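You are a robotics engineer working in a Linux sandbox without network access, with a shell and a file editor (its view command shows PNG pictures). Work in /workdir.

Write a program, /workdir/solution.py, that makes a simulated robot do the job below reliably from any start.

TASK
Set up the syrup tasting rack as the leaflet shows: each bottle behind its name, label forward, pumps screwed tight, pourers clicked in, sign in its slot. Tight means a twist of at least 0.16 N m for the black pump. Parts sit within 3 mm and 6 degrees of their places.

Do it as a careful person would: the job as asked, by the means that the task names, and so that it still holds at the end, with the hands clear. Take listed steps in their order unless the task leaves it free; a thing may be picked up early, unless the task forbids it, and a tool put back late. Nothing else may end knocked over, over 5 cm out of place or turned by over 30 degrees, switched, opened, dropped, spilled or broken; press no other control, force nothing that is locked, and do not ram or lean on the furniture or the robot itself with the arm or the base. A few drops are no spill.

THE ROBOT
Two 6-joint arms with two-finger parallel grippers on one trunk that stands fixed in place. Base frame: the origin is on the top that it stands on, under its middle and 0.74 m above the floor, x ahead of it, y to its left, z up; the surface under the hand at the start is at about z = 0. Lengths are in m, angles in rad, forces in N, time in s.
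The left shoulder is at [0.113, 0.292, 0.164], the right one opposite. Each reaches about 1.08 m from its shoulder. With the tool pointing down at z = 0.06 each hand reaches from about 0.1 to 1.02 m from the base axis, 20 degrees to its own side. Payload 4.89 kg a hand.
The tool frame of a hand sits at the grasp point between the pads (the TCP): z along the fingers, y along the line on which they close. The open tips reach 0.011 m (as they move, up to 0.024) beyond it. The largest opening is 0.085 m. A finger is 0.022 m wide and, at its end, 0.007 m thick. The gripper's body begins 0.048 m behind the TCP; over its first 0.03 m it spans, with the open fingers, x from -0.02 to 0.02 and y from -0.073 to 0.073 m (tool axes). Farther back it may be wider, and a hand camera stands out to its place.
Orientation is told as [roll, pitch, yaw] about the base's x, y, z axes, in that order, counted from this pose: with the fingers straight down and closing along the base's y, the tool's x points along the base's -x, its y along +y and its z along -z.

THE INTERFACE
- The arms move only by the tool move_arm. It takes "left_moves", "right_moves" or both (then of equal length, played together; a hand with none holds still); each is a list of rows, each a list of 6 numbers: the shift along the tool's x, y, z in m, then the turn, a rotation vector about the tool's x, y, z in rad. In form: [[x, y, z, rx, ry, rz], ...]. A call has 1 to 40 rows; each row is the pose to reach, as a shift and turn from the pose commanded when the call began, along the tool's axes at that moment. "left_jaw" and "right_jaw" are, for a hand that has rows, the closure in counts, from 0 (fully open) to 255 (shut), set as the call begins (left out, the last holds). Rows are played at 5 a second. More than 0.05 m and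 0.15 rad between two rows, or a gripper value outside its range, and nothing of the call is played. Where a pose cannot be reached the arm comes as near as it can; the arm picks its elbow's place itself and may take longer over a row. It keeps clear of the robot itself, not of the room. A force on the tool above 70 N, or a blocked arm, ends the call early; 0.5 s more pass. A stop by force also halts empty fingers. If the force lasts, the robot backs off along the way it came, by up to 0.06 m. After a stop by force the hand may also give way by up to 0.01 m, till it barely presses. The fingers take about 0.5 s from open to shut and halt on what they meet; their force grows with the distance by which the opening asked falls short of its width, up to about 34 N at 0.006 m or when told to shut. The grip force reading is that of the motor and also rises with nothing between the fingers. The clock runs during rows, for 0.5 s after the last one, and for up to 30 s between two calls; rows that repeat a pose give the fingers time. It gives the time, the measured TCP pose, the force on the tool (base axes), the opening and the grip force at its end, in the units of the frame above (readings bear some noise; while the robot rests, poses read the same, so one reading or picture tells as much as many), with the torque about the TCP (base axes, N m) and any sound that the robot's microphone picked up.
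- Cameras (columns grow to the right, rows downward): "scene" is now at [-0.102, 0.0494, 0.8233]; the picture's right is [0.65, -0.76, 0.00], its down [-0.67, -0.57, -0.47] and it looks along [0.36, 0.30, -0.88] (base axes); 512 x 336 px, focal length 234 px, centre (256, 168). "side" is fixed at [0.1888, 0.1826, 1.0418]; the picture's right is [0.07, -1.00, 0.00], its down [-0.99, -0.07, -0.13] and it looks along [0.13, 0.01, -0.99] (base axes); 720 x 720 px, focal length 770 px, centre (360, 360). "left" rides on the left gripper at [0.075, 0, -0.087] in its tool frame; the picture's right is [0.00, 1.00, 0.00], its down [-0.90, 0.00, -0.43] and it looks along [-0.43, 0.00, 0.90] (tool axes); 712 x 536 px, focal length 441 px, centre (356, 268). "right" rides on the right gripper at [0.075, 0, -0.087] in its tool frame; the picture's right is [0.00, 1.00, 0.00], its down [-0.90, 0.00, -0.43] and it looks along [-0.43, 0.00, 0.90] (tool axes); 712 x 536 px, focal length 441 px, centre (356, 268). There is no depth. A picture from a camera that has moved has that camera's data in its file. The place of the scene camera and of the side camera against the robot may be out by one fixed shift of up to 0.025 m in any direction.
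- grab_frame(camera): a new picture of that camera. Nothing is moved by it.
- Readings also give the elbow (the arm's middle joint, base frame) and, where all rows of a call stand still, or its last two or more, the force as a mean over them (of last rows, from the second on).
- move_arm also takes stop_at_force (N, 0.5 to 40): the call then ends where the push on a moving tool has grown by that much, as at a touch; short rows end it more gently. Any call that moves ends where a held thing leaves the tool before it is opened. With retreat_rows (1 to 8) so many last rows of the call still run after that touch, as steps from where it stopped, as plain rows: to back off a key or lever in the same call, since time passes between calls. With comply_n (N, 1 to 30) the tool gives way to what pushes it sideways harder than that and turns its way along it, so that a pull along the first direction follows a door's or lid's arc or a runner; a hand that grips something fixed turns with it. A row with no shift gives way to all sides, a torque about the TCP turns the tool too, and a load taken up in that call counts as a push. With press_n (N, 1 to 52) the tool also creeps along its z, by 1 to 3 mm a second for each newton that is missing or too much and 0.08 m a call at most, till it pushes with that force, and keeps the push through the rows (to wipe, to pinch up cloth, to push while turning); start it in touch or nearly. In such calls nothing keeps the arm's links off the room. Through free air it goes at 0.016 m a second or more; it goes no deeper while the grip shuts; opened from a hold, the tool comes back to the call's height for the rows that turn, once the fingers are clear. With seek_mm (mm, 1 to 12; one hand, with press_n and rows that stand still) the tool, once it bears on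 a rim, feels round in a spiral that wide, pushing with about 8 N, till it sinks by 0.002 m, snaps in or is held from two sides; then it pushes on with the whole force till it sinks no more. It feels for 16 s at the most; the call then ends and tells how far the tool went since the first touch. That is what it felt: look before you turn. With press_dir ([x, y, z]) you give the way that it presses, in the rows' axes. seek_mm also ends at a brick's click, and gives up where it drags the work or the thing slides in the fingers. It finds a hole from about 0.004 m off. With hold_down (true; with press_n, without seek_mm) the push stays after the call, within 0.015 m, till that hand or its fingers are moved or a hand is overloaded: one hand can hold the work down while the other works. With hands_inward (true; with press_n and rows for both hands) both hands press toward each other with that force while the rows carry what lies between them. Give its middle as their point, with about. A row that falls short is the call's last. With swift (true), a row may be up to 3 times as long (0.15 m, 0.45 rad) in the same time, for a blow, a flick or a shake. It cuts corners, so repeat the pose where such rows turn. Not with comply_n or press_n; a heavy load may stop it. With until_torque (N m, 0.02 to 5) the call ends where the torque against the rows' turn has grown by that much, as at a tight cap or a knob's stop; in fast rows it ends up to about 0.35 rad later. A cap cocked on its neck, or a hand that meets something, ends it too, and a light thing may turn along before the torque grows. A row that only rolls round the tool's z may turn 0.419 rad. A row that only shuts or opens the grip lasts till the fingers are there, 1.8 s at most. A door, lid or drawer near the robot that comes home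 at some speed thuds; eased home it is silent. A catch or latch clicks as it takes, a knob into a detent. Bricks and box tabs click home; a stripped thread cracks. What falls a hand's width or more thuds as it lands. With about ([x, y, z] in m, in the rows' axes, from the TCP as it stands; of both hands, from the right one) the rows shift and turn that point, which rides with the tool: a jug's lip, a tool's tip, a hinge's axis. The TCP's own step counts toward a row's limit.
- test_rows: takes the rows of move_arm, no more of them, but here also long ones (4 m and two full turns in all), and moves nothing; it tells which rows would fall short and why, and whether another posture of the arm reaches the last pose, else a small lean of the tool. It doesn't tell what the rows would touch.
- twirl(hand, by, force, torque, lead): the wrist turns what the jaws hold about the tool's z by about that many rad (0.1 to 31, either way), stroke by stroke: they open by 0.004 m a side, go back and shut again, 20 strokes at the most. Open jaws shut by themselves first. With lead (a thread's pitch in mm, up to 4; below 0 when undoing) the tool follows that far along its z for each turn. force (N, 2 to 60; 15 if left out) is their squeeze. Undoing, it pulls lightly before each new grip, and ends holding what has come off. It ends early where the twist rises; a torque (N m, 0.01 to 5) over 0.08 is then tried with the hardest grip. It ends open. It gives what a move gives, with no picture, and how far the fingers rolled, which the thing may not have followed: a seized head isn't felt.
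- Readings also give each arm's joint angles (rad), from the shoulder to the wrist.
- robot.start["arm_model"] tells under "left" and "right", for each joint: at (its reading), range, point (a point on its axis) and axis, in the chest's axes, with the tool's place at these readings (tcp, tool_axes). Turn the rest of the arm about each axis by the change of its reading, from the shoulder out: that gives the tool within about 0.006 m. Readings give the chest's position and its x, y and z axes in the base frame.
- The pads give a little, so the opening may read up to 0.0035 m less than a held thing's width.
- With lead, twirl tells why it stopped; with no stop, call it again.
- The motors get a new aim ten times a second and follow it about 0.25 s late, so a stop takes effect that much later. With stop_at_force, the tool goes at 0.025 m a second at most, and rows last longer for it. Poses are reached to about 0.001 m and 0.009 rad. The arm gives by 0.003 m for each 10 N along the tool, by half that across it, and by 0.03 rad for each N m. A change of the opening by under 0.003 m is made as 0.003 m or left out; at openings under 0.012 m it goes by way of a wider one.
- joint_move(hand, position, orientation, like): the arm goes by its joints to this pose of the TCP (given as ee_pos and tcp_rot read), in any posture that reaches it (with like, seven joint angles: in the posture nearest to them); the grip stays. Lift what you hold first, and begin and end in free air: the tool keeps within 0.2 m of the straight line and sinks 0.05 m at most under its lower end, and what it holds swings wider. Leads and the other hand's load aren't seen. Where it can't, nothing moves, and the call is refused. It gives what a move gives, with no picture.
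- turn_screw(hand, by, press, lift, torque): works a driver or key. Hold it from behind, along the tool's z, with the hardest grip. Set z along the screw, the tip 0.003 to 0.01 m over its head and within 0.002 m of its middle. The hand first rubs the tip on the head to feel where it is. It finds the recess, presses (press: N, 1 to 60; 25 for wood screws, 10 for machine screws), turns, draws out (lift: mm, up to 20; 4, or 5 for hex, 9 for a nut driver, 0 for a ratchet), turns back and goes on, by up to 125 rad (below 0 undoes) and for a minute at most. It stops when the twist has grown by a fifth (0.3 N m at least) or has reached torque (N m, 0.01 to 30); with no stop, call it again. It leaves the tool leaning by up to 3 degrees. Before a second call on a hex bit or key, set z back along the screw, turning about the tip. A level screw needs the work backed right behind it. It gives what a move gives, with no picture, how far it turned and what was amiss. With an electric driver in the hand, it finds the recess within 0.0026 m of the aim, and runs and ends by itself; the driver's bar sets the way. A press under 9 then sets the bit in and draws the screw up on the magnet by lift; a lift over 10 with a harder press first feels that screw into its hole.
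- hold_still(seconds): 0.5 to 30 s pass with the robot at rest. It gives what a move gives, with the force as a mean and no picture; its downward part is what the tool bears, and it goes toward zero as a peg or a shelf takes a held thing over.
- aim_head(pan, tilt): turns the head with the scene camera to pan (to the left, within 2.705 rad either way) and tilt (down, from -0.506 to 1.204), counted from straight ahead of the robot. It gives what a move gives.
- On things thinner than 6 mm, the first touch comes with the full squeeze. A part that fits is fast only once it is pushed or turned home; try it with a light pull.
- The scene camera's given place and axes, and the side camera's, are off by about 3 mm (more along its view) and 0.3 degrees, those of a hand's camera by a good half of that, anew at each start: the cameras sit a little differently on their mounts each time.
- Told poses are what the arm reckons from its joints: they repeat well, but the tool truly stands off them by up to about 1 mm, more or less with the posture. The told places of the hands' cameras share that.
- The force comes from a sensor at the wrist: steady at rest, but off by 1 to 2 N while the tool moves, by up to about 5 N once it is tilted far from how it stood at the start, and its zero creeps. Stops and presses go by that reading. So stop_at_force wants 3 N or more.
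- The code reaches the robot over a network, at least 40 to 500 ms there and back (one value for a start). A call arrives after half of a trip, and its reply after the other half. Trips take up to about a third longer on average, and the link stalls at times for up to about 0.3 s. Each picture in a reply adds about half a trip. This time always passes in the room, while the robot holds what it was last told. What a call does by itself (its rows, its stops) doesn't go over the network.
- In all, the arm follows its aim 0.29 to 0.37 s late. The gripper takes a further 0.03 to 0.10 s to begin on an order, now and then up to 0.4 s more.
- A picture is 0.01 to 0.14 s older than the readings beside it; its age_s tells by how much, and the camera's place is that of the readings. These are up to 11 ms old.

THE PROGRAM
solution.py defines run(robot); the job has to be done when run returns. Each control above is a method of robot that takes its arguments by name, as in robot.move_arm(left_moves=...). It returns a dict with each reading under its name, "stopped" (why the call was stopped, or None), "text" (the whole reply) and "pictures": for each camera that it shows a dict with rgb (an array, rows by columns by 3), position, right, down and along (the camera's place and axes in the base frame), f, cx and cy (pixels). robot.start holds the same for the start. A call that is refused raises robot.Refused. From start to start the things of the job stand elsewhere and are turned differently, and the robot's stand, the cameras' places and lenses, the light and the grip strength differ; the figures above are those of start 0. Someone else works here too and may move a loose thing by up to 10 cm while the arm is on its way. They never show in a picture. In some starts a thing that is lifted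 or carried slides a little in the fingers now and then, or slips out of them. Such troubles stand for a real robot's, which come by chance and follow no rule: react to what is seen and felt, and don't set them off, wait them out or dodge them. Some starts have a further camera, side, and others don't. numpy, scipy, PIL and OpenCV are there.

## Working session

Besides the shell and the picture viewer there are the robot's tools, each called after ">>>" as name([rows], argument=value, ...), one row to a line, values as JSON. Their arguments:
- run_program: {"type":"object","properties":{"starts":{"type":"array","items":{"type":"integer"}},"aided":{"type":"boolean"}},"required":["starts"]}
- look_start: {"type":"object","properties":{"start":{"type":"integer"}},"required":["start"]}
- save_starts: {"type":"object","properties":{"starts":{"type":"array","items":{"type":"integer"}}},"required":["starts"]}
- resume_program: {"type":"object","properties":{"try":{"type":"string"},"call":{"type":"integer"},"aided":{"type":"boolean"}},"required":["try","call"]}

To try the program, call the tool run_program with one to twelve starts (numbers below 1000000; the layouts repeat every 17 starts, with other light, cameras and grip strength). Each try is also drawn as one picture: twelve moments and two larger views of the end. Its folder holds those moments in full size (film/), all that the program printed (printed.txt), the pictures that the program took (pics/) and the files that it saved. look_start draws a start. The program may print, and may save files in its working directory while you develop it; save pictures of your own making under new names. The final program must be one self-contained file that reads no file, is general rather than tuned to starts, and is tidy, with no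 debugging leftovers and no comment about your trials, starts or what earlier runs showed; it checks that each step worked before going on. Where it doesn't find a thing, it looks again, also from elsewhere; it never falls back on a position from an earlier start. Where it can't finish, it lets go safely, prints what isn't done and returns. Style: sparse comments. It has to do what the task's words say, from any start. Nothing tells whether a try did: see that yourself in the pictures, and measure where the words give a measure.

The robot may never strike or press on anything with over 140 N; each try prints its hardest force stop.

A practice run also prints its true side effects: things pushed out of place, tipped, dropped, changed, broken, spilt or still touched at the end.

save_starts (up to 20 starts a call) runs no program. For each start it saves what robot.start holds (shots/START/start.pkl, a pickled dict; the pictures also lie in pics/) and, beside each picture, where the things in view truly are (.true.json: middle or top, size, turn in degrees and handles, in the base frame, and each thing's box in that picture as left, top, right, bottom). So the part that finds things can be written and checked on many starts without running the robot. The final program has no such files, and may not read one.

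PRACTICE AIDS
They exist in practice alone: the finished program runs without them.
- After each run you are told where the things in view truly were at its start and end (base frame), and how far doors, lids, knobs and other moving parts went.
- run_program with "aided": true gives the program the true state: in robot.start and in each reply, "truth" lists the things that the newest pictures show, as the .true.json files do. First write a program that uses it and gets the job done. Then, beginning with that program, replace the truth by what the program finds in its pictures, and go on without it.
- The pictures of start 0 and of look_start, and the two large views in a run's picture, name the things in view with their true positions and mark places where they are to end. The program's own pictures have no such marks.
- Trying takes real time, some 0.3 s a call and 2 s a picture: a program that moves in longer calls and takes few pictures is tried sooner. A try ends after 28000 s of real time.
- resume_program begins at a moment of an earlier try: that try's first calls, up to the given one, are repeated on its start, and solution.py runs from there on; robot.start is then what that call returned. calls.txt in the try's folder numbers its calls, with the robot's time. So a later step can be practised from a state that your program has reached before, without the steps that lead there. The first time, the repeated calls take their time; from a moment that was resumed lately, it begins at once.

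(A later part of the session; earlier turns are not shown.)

>>> run_program(starts=[1], aided=true)

```text
start 1: the program ran to its end; ended at 23 s after 15 calls; force stops 0; side effects: none; picture: runs/002_start1/film.png
truly, at the start (base frame, m): tasting rack middle [0.211, 0.255, 0.02], turned -135.0 degrees; rose sample bottle middle [0.409, 0.263, 0.056], turned -91.0 degrees; mint sample bottle middle [0.442, 0.114, 0.056], turned -51.0 degrees; mango sample bottle middle [0.338, 0.209, 0.056], turned -126.0 degrees; blueberry sample bottle middle [0.456, 0.36, 0.056], turned -112.0 degrees; caramel sample bottle middle [0.497, 0.229, 0.056], turned -161.0 degrees; tasting sign middle [0.141, -0.005, 0.061], turned -144.0 degrees; black pump middle [0.309, -0.007, 0.084], turned 43.0 degrees; black pump middle [0.258, -0.053, 0.084], turned 43.0 degrees; black pump middle [0.208, -0.099, 0.084], turned 43.0 degrees; steel pourer middle [0.282, 0.137, 0.045], turned -143.0 degrees; steel pourer middle [0.23, 0.098, 0.045], turned -143.0 degrees; pump stand middle [0.249, -0.042, 0.052], turned -47.0 degrees; leaflet middle [0.652, 0.078, 0.133], turned -143.0 degrees; pourer block middle [0.257, 0.116, 0.013], turned -143.0 degrees; sign rest middle [0.141, -0.005, 0.013], turned -144.0 degrees
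truly, at the end (base frame, m): tasting rack middle [0.211, 0.255, 0.02], turned -135.0 degrees; rose sample bottle middle [0.409, 0.263, 0.056], turned -91.0 degrees; mint sample bottle middle [0.442, 0.114, 0.056], turned -51.0 degrees; mango sample bottle middle [0.338, 0.209, 0.056], turned -126.0 degrees; blueberry sample bottle middle [0.456, 0.36, 0.056], turned -112.0 degrees; caramel sample bottle middle [0.497, 0.229, 0.056], turned -161.0 degrees; tasting sign middle [0.141, -0.005, 0.061], turned -144.0 degrees; black pump middle [0.309, -0.007, 0.084], turned 43.0 degrees; black pump middle [0.258, -0.053, 0.084], turned 43.0 degrees; black pump middle [0.208, -0.099, 0.084], turned 43.0 degrees; steel pourer middle [0.282, 0.137, 0.045], turned -143.0 degrees; steel pourer middle [0.23, 0.098, 0.045], turned -143.0 degrees; leaflet middle [0.652, 0.078, 0.133], turned -143.0 degrees
 0.4 ] None [0.4501, 0.6198, 0.4] [0.002, 0.002, 0.0] [-0.782, -0.166, 0.0, 1.585, 1.421, 1.573, -0.782] [] 0.48069167137145996
time: 1.8
left_ee_pos: [0.4501, 0.6198, 0.4]
left_tcp_rot: [0.002, 0.002, 0.0]
left_contact_force: [0.3, 0.0, -0.2]
left_torque: [-0.01, 0.04, -0.01]
left_opening: 0.0852
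left_finger_force: 0.2
left_joint angles: [-0.782, -0.166, 0.0, 1.585, 1.421, 1.573, -0.782]
left_elbow: [0.015, 0.366, 0.5829]
right_ee_pos: [0.3883, 0.0075, 0.3745]
right_tcp_rot: [0.0, 0.002, -0.004]
right_contact_force: [-0.2, 0.0, -0.1]
right_torque: [-0.01, -0.03, 0.0]
right_opening: 0.0852
right_finger_force: 0.0
right_joint angles: [0.665, 0.073, 0.0, 1.424, 1.496, 1.569, 0.668]
right_elbow: [0.0799, -0.3952, 0.588]
left joints allow a turn about the tool's z of: [2.269, -3.84]
chest position: [0.0002, -0.0001, 0.1641]
chest axes: [[1.0, 0.0, 0.0], [0.0, 1.0, 0.0], [0.0, 0.0, 1.0]]
head pan, tilt: [0.112, 1.133]
dict_keys(['stopped', 'text', 'time', 'left_ee_pos', 'left_tcp_rot', 'left_contact_force', 'left_torque', 'left_opening', 'left_finger_force', 'left_joint angles', 'left_elbow', 'right_ee_pos', 'right_tcp_rot', 'right_contact_force', 'right_torque', 'right_opening', 'right_finger_force', 'right_joint angles', 'right_elbow', "left joints allow a turn about the tool's z of", 'chest position', 'chest axes', 'head pan, tilt', 'truth', 'pictures'])
GO right [0.559 0.202 0.331] None [0.5581, 0.2017, 0.3298] [0.0, -0.342, -0.925] [0.827, 0.983, 0.0, 0.154, 1.073, 1.908, 1.763] [] 0.8195590972900391
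taken dict_keys(['stopped', 'text', 'taken', 'truth', 'pictures'])
GO right [0.542 0.009 0.284] None [0.542, 0.0086, 0.2848] [0.0, -0.253, -0.927] [0.613, 0.36, 0.0, 1.323, 1.691, 1.822, 1.538] [] 0.6243419647216797
GO right [0.505 0.056 0.204] None [0.5056, 0.0564, 0.204] [-0.002, -0.256, -0.927] [0.707, 0.428, 0.0, 1.428, 1.838, 1.826, 1.637] [] 0.5335333347320557
GO right [0.645 0.087 0.284] None [0.6444, 0.0867, 0.2838] [-0.004, -0.253, -0.918] [0.62, 0.714, 0.0, 0.775, 1.492, 1.824, 1.538] [] 0.5763528347015381
GO right [0.609 0.135 0.204] None [0.6099, 0.1355, 0.2049] [0.008, -0.252, -0.93] [0.696, 0.747, 0.0, 0.915, 1.656, 1.822, 1.625] [] 0.49379658699035645
GO right [0.749 0.165 0.284] None [0.6942, 0.1527, 0.2526] [0.008, -0.25, -0.93] [0.648, 1.117, 0.0, 0.099, 1.223, 1.82, 1.576] [] 0.6109614372253418
GO right [0.713 0.213 0.204] None [0.6946, 0.1554, 0.249] [0.008, -0.25, -0.93] [0.649, 1.14, 0.0, 0.061, 1.208, 1.82, 1.578] [] 0.38550472259521484
```

```bash
cd /workdir; ls -R runs/002_start1; cat runs/002_start1/calls.txt; head -c 1500 runs/002_start1/printed.txt
```

```text
runs/002_start1:
calls.txt
film
film.png
pics
printed.txt
solution.py

runs/002_start1/film:
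00_0s.png
01_0s.png
02_5s.png
03_5s.png
04_11s.png
05_11s.png
06_16s.png
07_16s.png
08_22s.png
09_22s.png
10_23s.png
11_23s.png

runs/002_start1/pics:
000_left.json
000_left.png
000_right.json
000_right.png
000_scene.json
000_scene.png
000_side.json
000_side.png
004_right.json
004_right.png
006_right.json
006_right.png
009_right.json
009_right.png
011_right.json
011_right.png
014_right.json
014_right.png
016_right.json
016_right.png
019_right.json
019_right.png
1 1.8 s move_arm
2 5.1 s move_arm
3 5.6 s grab_frame
4 8.2 s move_arm
5 8.7 s grab_frame
6 10.9 s move_arm
7 11.4 s grab_frame
8 13.9 s move_arm
9 14.4 s grab_frame
10 16.5 s move_arm
11 17.0 s grab_frame
12 19.6 s move_arm
13 20.1 s grab_frame
14 21.7 s move_arm
15 22.2 s grab_frame
[{'name': 'tasting rack', 'centre': [0.211, 0.255, 0.02], 'size': [0.444, 0.084, 0.04], 'yaw': -135.0, 'tilt': 0, 'foot_top_z': [0.0, 0.04]}, {'name': 'rose sample bottle', 'centre': [0.409, 0.263, 0.056], 'size': [0.05, 0.05, 0.112], 'yaw': -91.0, 'tilt': 0, 'foot_top_z': [0.0, 0.112]}, {'name': 'mint sample bottle', 'centre': [0.442, 0.114, 0.056], 'size': [0.05, 0.05, 0.112], 'yaw': -51.0, 'tilt': 0, 'foot_top_z': [0.0, 0.112]}, {'name': 'mango sample bottle', 'centre': [0.338, 0.209, 0.056], 'size': [0.05, 0.05, 0.112], 'yaw': -126.0, 'tilt': 0, 'foot_top_z': [0.0, 0.112]}, {'name': 'blueberry sample bottle', 'centre': [0.456, 0.36, 0.056], 'size': [0.05, 0.05, 0.112], 'yaw': -112.0, 'tilt': 0, 'foot_top_z': [0.0, 0.112]}, {'name': 'caramel sample bottle', 'centre': [0.497, 0.229, 0.056], 'size': [0.05, 0.05, 0.112], 'yaw': -161.0, 'tilt': 0, 'foot_top_z': [0.0, 0.112]}, {'name': 'tasting sign', 'centre': [0.141, -0.005, 0.061], 'size': [0.064, 0.004, 0.11], 'yaw': -144.0, 'tilt': 0, 'foot_top_z': [0.006, 0.116]}, {'name': 'black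 pump', 'centre': [0.309, -0.007, 0.084], 'size': [0.034, 0.062, 0.121], 'yaw': 43.0, 'tilt': 0, 'foot_top_z': [0.023, 0.144]}, {'name': 'black pump', 'centre': [0.258, -0.053, 0.084], 'size': [0.034, 0.062, 0.121], 'yaw': 43.0, 'tilt': 0, 'foot_top_z': [0.023, 0.144]}, {'name': 'black pump', 'centre': [0.208, -0.099, 0.084], 'size': [0.034, 0.062, 0.121], 'yaw': 43.0, 'tilt': 0, 'foot_top_z': [0.023, 0.144]}, {'name': 'steel pourer', 'centre': [0
```

View /workdir/runs/002_start1/pics/004_right.png

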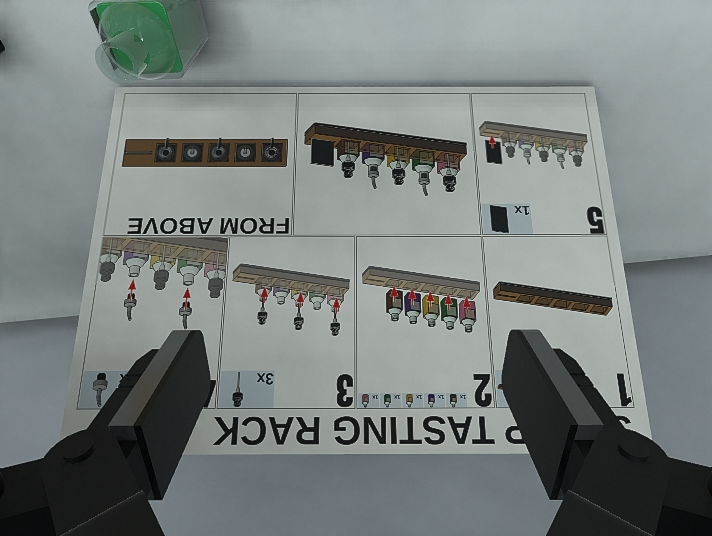

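```bash
cd /workdir; cat > dev/tile.py <<'EOF'
import sys
from PIL import Image, ImageDraw
def tile(out,files,cols=2,w=None):
    ims=[Image.open(f).convert('RGB') for f in files]
    if w: ims=[i.resize((w,int(i.height*w/i.width)),Image.LANCZOS) for i in ims]
    W=max(i.width for i in ims);H=max(i.height for i in ims)
    rows=(len(ims)+cols-1)//cols
    S=Image.new('RGB',(W*cols,H*rows))
    for k,i in enumerate(ims):
        ImageDraw.Draw(i).text((3,3),files[k].split('/')[-1],fill=(255,255,0))
        S.paste(i,((k%cols)*W,(k//cols)*H))
    S.save(out)
if __name__=='__main__':
    tile(sys.argv[1],sys.argv[4:],int(sys.argv[2]),int(sys.argv[3]) or None)
EOF
python3 - <<'EOF'
from PIL import Image
ims=[Image.open(f'/workdir/runs/002_start1/pics/{n}_right.png').rotate(180) for n in ('016','011','006','019','014','009')]
S=Image.new('RGB',(712*3,536*2))
for k,i in enumerate(ims): S.paste(i,((k%3)*712,(k//3)*536))
S.save('/workdir/v/a.png')
EOF
```

```text
(no output)
```

View /workdir/v/a.png

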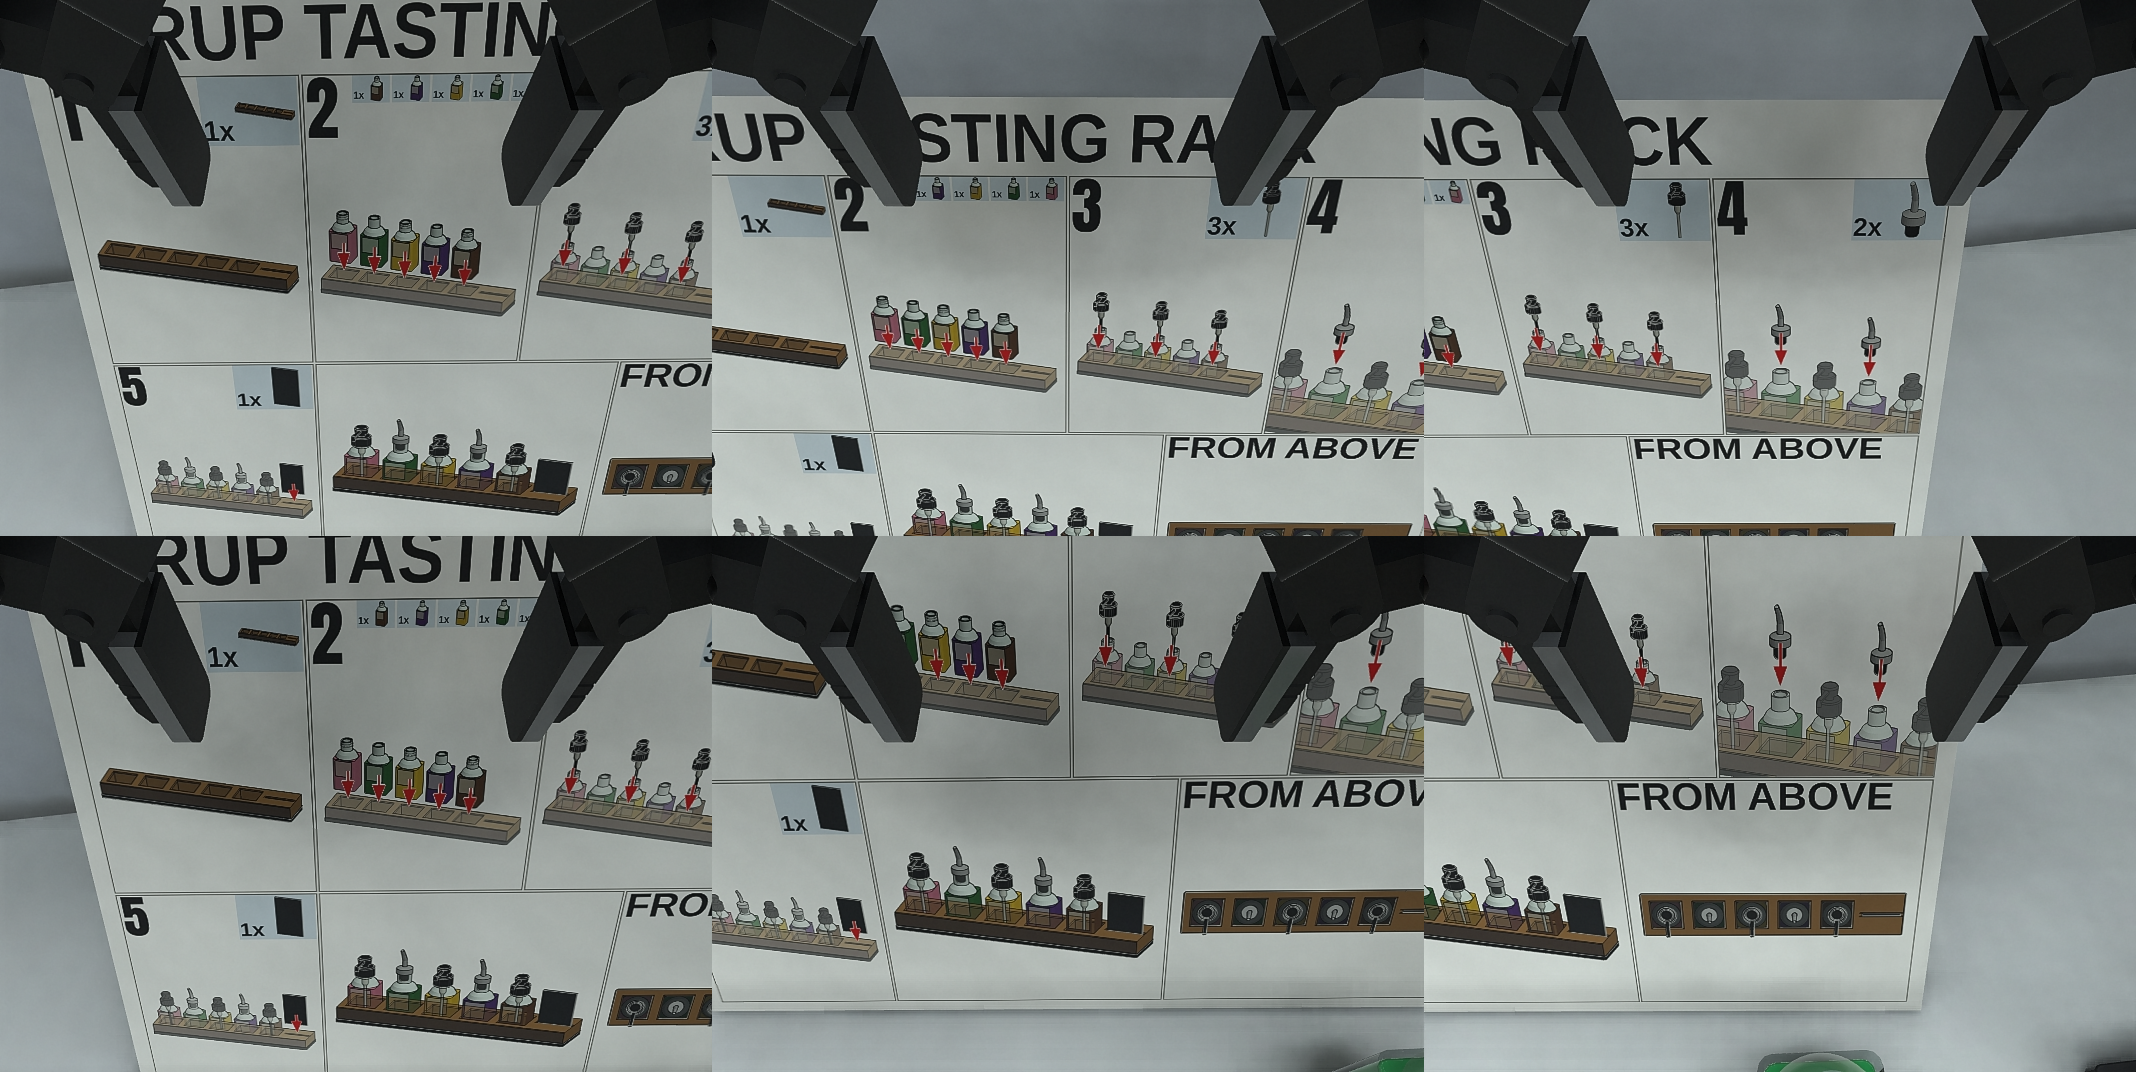

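```bash
cd /workdir; python3 - <<'EOF'
from PIL import Image
a=Image.open('runs/002_start1/pics/009_right.png').rotate(180).crop((200,335,500,420)).resize((1800,510),Image.BICUBIC)
b=Image.open('runs/002_start1/pics/014_right.png').rotate(180).crop((170,295,470,440)).resize((1800,870),Image.BICUBIC)
S=Image.new('RGB',(1800,1380));S.paste(a,(0,0));S.paste(b,(0,510));S.save('v/a.png')
EOF
```

```text
(no output)
```

View /workdir/v/a.png

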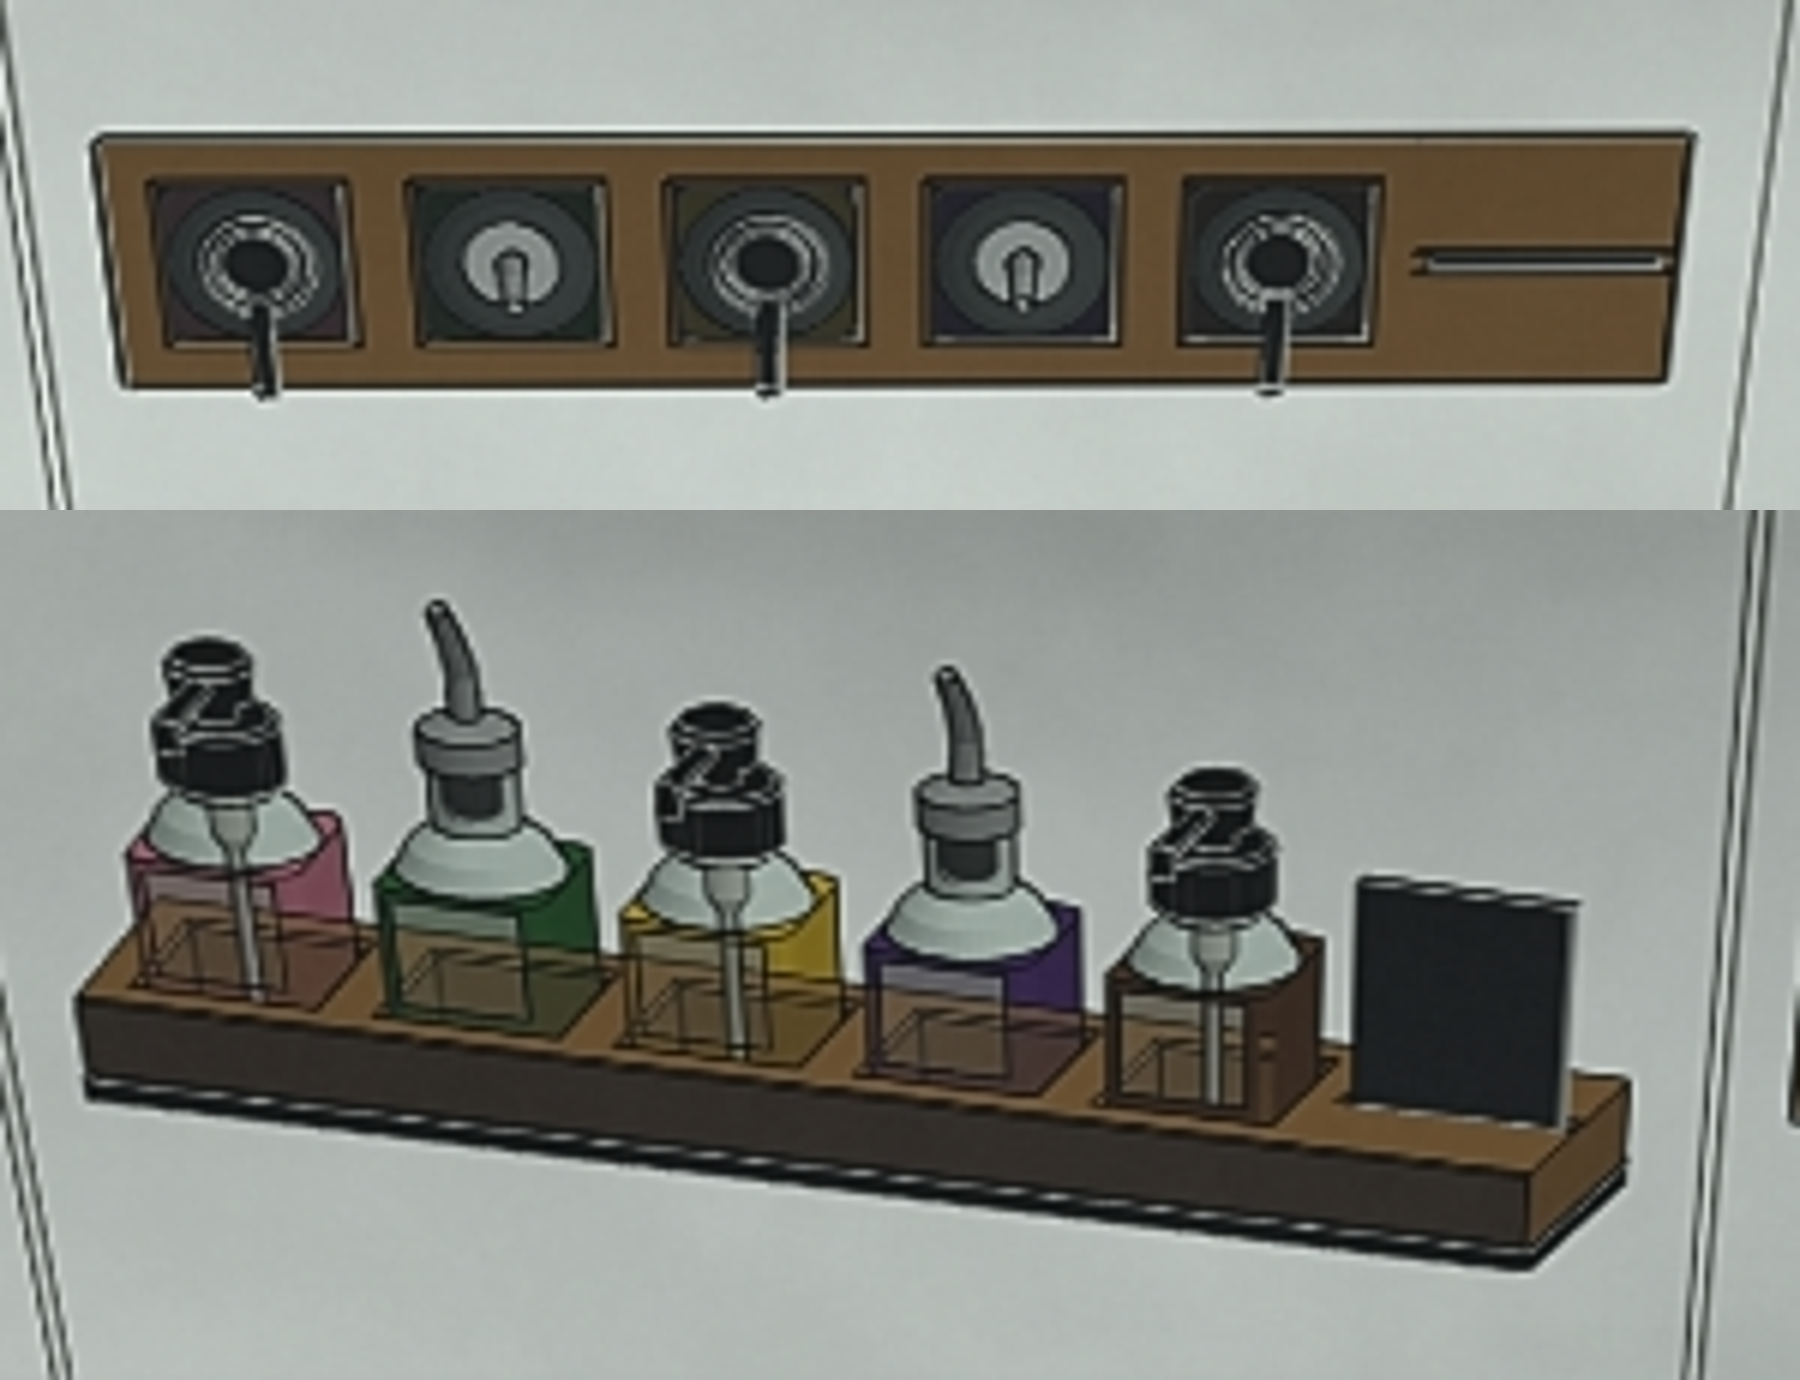

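>>> look_start(start=12)

```text
time: 0.0
left_ee_pos: [0.4811, 0.5085, 0.3789]
left_tcp_rot: [0.0, -0.002, 0.002]
left_contact_force: [0.0, 0.0, 0.0]
left_torque: [0.0, 0.0, 0.0]
left_opening: 0.0852
left_finger_force: 0.1
left_joint angles: [-0.524, -0.192, 0.0, 1.662, 1.47, 1.569, -0.522]
left_elbow: [-0.0071, 0.3729, 0.5811]
right_ee_pos: [0.388, 0.0128, 0.3373]
right_tcp_rot: [0.0, 0.0, 0.0]
right_contact_force: [0.0, 0.0, 0.0]
right_torque: [0.0, 0.0, 0.0]
right_opening: 0.0852
right_finger_force: 0.0
right_joint angles: [0.674, 0.08, 0.0, 1.511, 1.593, 1.571, 0.672]
right_elbow: [0.0819, -0.3928, 0.5879]
chest position: [-0.0001, -0.0001, 0.1639]
chest axes: [[1.0, 0.0, 0.0], [0.0, 1.0, 0.0], [0.0, 0.0, 1.0]]
head pan, tilt: [0.243, 1.105]
pictures: runs/003_start12/pics/000_scene.png, runs/003_start12/pics/000_right.png, runs/003_start12/pics/000_left.png, runs/003_start12/pics/000_side.png
```

View /workdir/runs/003_start12/pics/000_side.png

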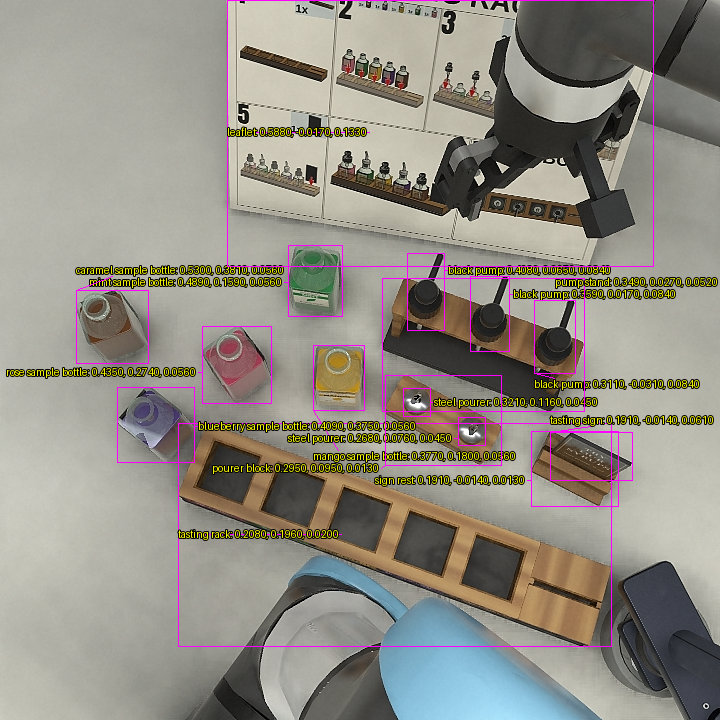

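```bash
cd /workdir; python3 - <<'EOF'
from PIL import Image
S=Image.new('RGB',(512*4,336*5))
for i in range(17):
    S.paste(Image.open(f'shots/{i}/pics/000_scene.png'),((i%4)*512,(i//4)*336))
S.save('v/a.png')
EOF
```

```text
(no output)
```

View /workdir/v/a.png

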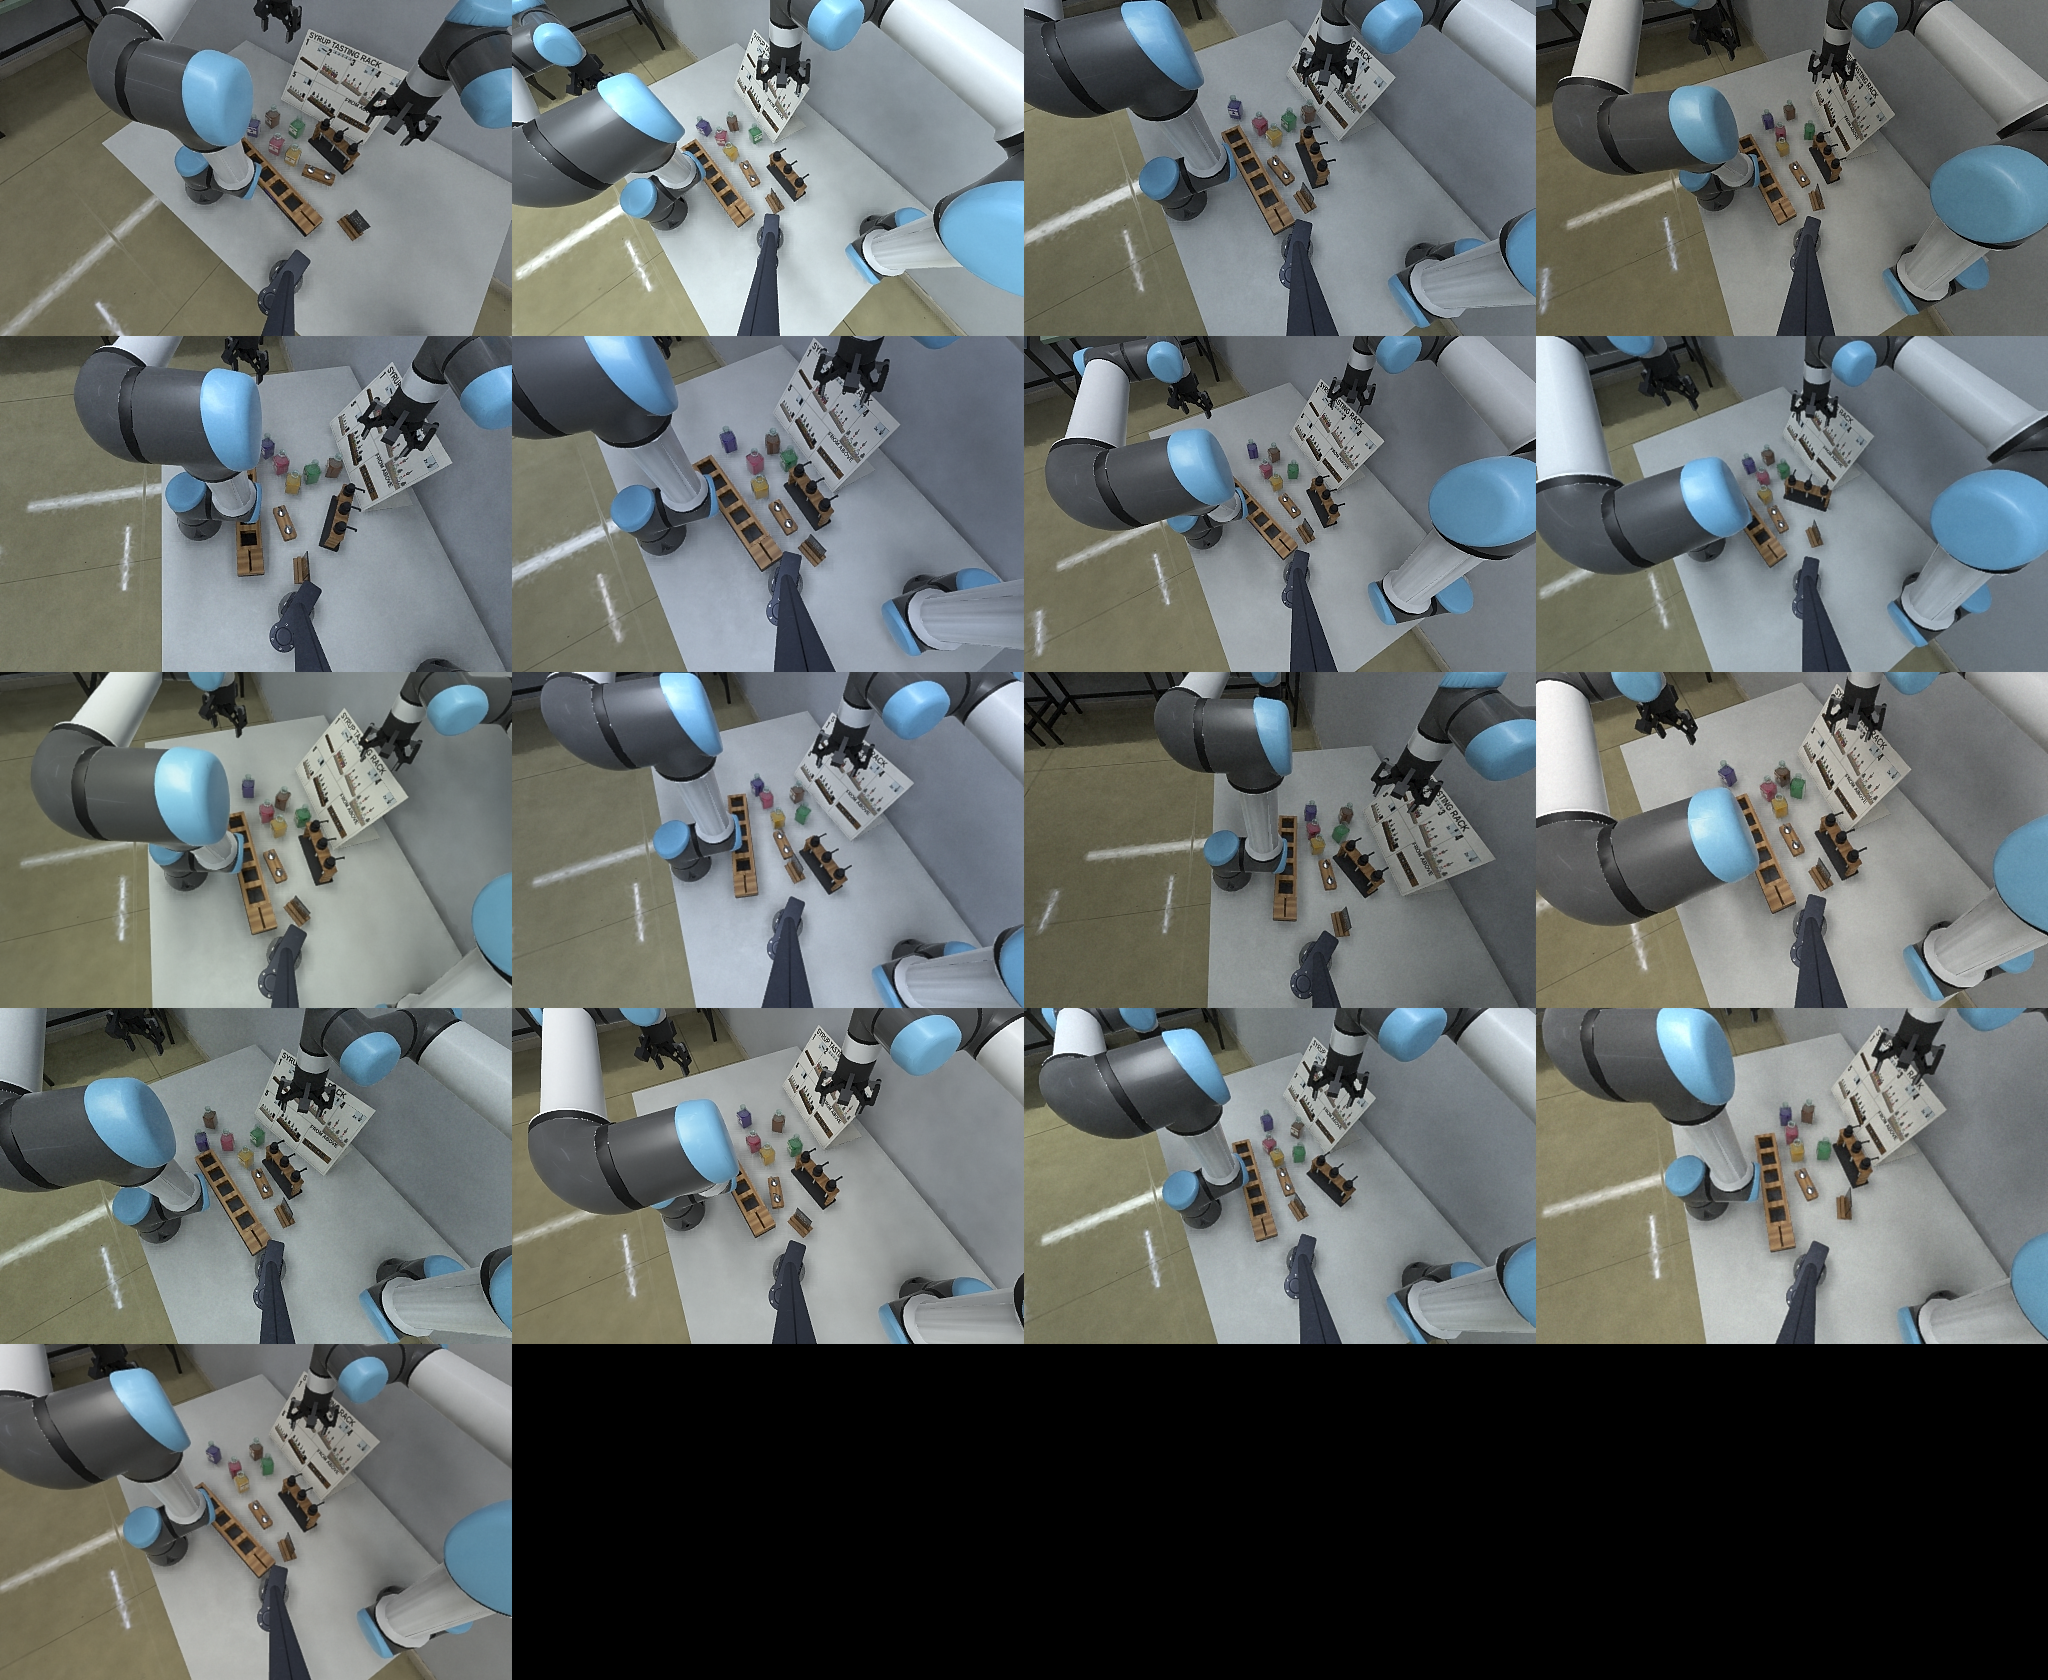

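```bash
cd /workdir; cat > dev/base.py <<'EOF'
import numpy as np, json, time, pickle
from scipy.spatial.transform import Rotation as Rot
R0=np.diag([-1.,1,-1])
def rmat(rpy): return Rot.from_euler('xyz',rpy).as_matrix()@R0
def rpy(R): return Rot.from_matrix(R@R0).as_euler('xyz')
def rz(a): c,s=np.cos(a),np.sin(a); return np.array([[c,-s,0],[s,c,0],[0,0,1.]])
def ry(a): c,s=np.cos(a),np.sin(a); return np.array([[c,0,s],[0,1.,0],[-s,0,c]])
def rx(a): c,s=np.cos(a),np.sin(a); return np.array([[1.,0,0],[0,c,-s],[0,s,c]])
def wrap(a): return (a+np.pi)%(2*np.pi)-np.pi
M=np.diag([1.,-1,1]);TZ=np.array([[-1.,0,0],[0,0,1],[0,1,0]]);B=np.array([0.06,-0.42,0.164])
def fk(h,q):
    A=rz(q[0]);U=A@ry(q[1]);F=U@ry(q[2]);W=F@ry(-q[3]);V=W@rx(-q[4]);R=V@ry(q[5])@TZ
    p=B+A@[0,0.134,0]+U@[0,0,0.425]+F@[0,0,0.392]+W@[0.1,0,0]+V@[0,0.242,0]
    return (M@p,M@R@M) if h=='left' else (p,R)
def ik(h,p,R):
    if h=='left': p,R=M@p,M@R@M
    w=p-0.242*R[:,2]-B;r=np.hypot(w[0],w[1])
    if r<0.135: return None
    q0=np.arctan2(w[1],w[0])-np.arcsin(0.134/r);A=rz(q0);z=A.T@R[:,2];w=A.T@w
    q4=np.arccos(np.clip(z[1],-1,1));phi=np.arctan2(-z[0],-z[2])
    x,y=w[0]-0.1*np.cos(phi),w[2]+0.1*np.sin(phi)
    c=(x*x+y*y-0.425**2-0.392**2)/(2*0.425*0.392)
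    if abs(c)>1: return None
    q2=np.arccos(c);q1=np.arctan2(x,y)-np.arctan2(0.392*np.sin(q2),0.425+0.392*c)
    E=(A@ry(phi)@rx(-q4)).T@R@TZ.T
    return np.array([wrap(q0),q1,q2,q1+q2-phi,q4,np.arctan2(E[0,2],E[0,0])])
def look_pose(target,az,el,dist):
    pitch=-(np.pi/2-el-np.arctan2(0.43,0.903))
    R=rz(az)@ry(pitch)@R0
    al=R@np.array([-0.43,0,0.903])
    cam=np.array(target)-al*dist
    return cam-R@np.array([0.075,0,-0.087]),R
class Bot:
    def __init__(s,robot):
        s.robot=robot;s.r=robot.start;s.T=robot.start.get('truth');s.log=[]
    def pose(s,h): return np.array(s.r[h+'_ee_pos']),rmat(s.r[h+'_tcp_rot'])
    def q(s,h): return np.delete(np.array(s.r[h+'_joint angles']),2)
    def rows(s,h,poses):
        p0,Ra=s.pose(h)
        return [[float(x) for x in np.r_[Ra.T@(p-p0),Rot.from_matrix(Ra.T@R).as_rotvec()]] for p,R in poses]
    def say(s,h,tag=''):
        r=s.r
        print(tag,h,'t',r['time'],r['stopped'],r[h+'_ee_pos'],r[h+'_tcp_rot'],'q',r[h+'_joint angles'],'F',r[h+'_contact_force'],'T',r[h+'_torque'],'o',r[h+'_opening'],r[h+'_finger_force'],{k:v for k,v in r.items() if 'sound' in k})
    def play(s,h,poses,jaw=None,**k):
        for i in range(0,len(poses),20):
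            a={h+'_moves':s.rows(h,poses[i:i+20])}
            if jaw is not None: a[h+'_jaw']=int(jaw)
            s.r=s.robot.move_arm(**a,**k)
            if s.r['stopped']: break
        s.say(h,'GO')
        return s.r
    def line(s,h,p,R=None,step=0.04,turn=0.12,**k):
        p0,Ra=s.pose(h);p=np.array(p,float)
        if R is None: R=Ra
        w=Rot.from_matrix(Ra.T@R).as_rotvec()
        n=int(max(np.linalg.norm(p-p0)/step,np.linalg.norm(w)/turn))+1
        return s.play(h,[(p0+(p-p0)*t,Ra@Rot.from_rotvec(w*t).as_matrix()) for t in np.arange(1,n+1)/n],**k)
    def joints(s,h,q,**k):
        q0=s.q(h);q=np.array(q);n=1
        while True:
            P=[fk(h,q0+(q-q0)*t) for t in np.arange(0,n+1)/n]
            if all(np.linalg.norm(a[0]-b[0])<0.042 and Rot.from_matrix(a[1].T@b[1]).magnitude()<0.13 for a,b in zip(P,P[1:])): break
            n+=1
        return s.play(h,P[1:],**k)
    def go(s,h,p,R,**k):
        q=ik(h,np.array(p,float),R)
        if q is None: print('UNREACHABLE',h,p);return None
        return s.joints(h,q,**k)
    def snap(s,cam,tag=''):
        g=s.robot.grab_frame(camera=cam);s.T=g.get('truth',s.T)
        s.log.append(dict(tag=tag,cam=cam,pic=g['pictures'][cam],r={k:v for k,v in s.r.items() if k not in('pictures','truth')},truth=g.get('truth')))
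        return g
    def dump(s): pickle.dump(s.log,open('log.pkl','wb'))
    def things(s,name): return [t for t in s.robot.start['truth'] if name in t['name']]
EOF
cat > dev/e2.py <<'EOF'
def run(robot):
    b=Bot(robot)
    try: body(b,robot)
    finally: b.dump()
def body(b,robot):
    rk=b.things('rack')[0];c=np.array(rk['centre']);A=rz(np.radians(rk['yaw']));yaw=np.radians(rk['yaw'])
    b.joints('left',[-2.6,-0.3,1.7,1.4,1.571,-1.0])
    b.snap('scene');b.snap('side')
    D=np.radians
    def view(t,az,el,d,tag):
        p,R=look_pose(t,az,el,d)
        if b.go('right',p,R) is not None: b.snap('right',tag)
    view(c+A@[0.05,0,0],yaw+np.pi/2,D(70),0.36,'rack')
    view(c+A@[0.05,0,0],yaw+np.pi,D(65),0.30,'rack')
    view(c+A@[0.16,0,0.02],yaw+np.pi,D(65),0.19,'slot')
    view(c+A@[0.1,0,0.02],yaw+np.pi/2,D(80),0.19,'rack')
    view(c+A@[0.1,-0.04,0.0],yaw+np.pi/2,D(55),0.22,'names')
    view(c+A@[-0.02,-0.04,0.0],yaw+np.pi/2+0.7,D(50),0.25,'names')
    view(c+A@[-0.1,-0.04,0.0],yaw+np.pi/2+0.7,D(50),0.25,'names')
    view(c+A@[0.05,0,0],yaw+np.pi/2,D(70),0.36,'rack')
    t=b.things('mango')[0];view(np.array(t['centre'])+[0,0,0.03],D(t['yaw']+90),D(65),0.22,'mango')
    view(np.array(t['centre'])+[0,0,0.02],D(t['yaw']+90),D(35),0.21,'mango')
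    t=b.things('pourer block')[0];view(np.array(t['centre'])+[0,0,0.04],D(t['yaw']+90),D(65),0.22,'pourer')
    view(np.array(t['centre'])+[0,0,0.04],D(t['yaw']+90),D(40),0.17,'pourer')
    view(np.array(t['centre'])+[0,0,0.04],D(t['yaw']+180),D(65),0.25,'pourer')
    t=b.things('pump')[1];view(np.array(t['centre'])+[0,0,0.04],D(t['yaw']-90),D(65),0.2,'pump')
    view(np.array(t['centre'])+[0,0,0.02],D(t['yaw']-90),D(35),0.2,'pump')
    view(np.array(t['centre'])+[0,0,0.04],D(t['yaw']),D(65),0.22,'pump')
    t=b.things('pump')[2];view(np.array(t['centre'])+[0,0,0.03],D(t['yaw']),D(30),0.19,'pump')
    t=b.things('tasting sign')[0];view(np.array(t['centre'])+[0,0,0.03],D(t['yaw']+180),D(65),0.22,'sign')
    view(np.array(t['centre'])+[0,0,0.03],D(t['yaw']+135),D(60),0.2,'sign')
    view(np.array(t['centre'])+[0,0,0.03],D(t['yaw']+250),D(60),0.2,'sign')
    view([0.02,0,0.1],D(150),D(50),0.35,'mast')
    view([0.06,0.42,0.1],D(110),D(40),0.45,'base')
EOF
cat dev/base.py dev/e2.py > solution.py
python3 - <<'EOF'
exec(open('/workdir/dev/base.py').read())
for i in range(3):
    s=pickle.load(open(f'/workdir/shots/{i}/start.pkl','rb'))
    for h in ('left','right'):
        q=np.delete(np.array(s[h+'_joint angles']),2)
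        p,R=fk(h,q);print(h,(p-s[h+'_ee_pos']).round(4),rpy(R).round(3),s[h+'_tcp_rot'],(ik(h,p,R)-q).round(4))
EOF
```

```text
left [-0.      0.0004 -0.0002] [0. 0. 0.] [0.0, 0.0, 0.0] [-0. -0.  0.  0.  0. -0.]
right [-0.0001 -0.0002 -0.0002] [-0.    -0.    -0.002] [0.0, -0.002, -0.002] [0. 0. 0. 0. 0. 0.]
left [0.0001 0.     0.0004] [0.002 0.001 0.   ] [0.0, 0.0, 0.0] [-0. -0.  0.  0.  0. -0.]
right [ 0.0001 -0.0004  0.0002] [ 0.001  0.002 -0.005] [0.0, 0.002, -0.004] [ 0. -0.  0.  0.  0. -0.]
left [-0.0001 -0.0003 -0.0004] [-0.     0.001 -0.   ] [0.0, 0.0, 0.0] [-0.  0. -0. -0.  0. -0.]
right [ 0.0003  0.0002 -0.    ] [ 0.001 -0.001 -0.002] [0.0, 0.0, 0.0] [ 0.  0.  0.  0.  0. -0.]
```

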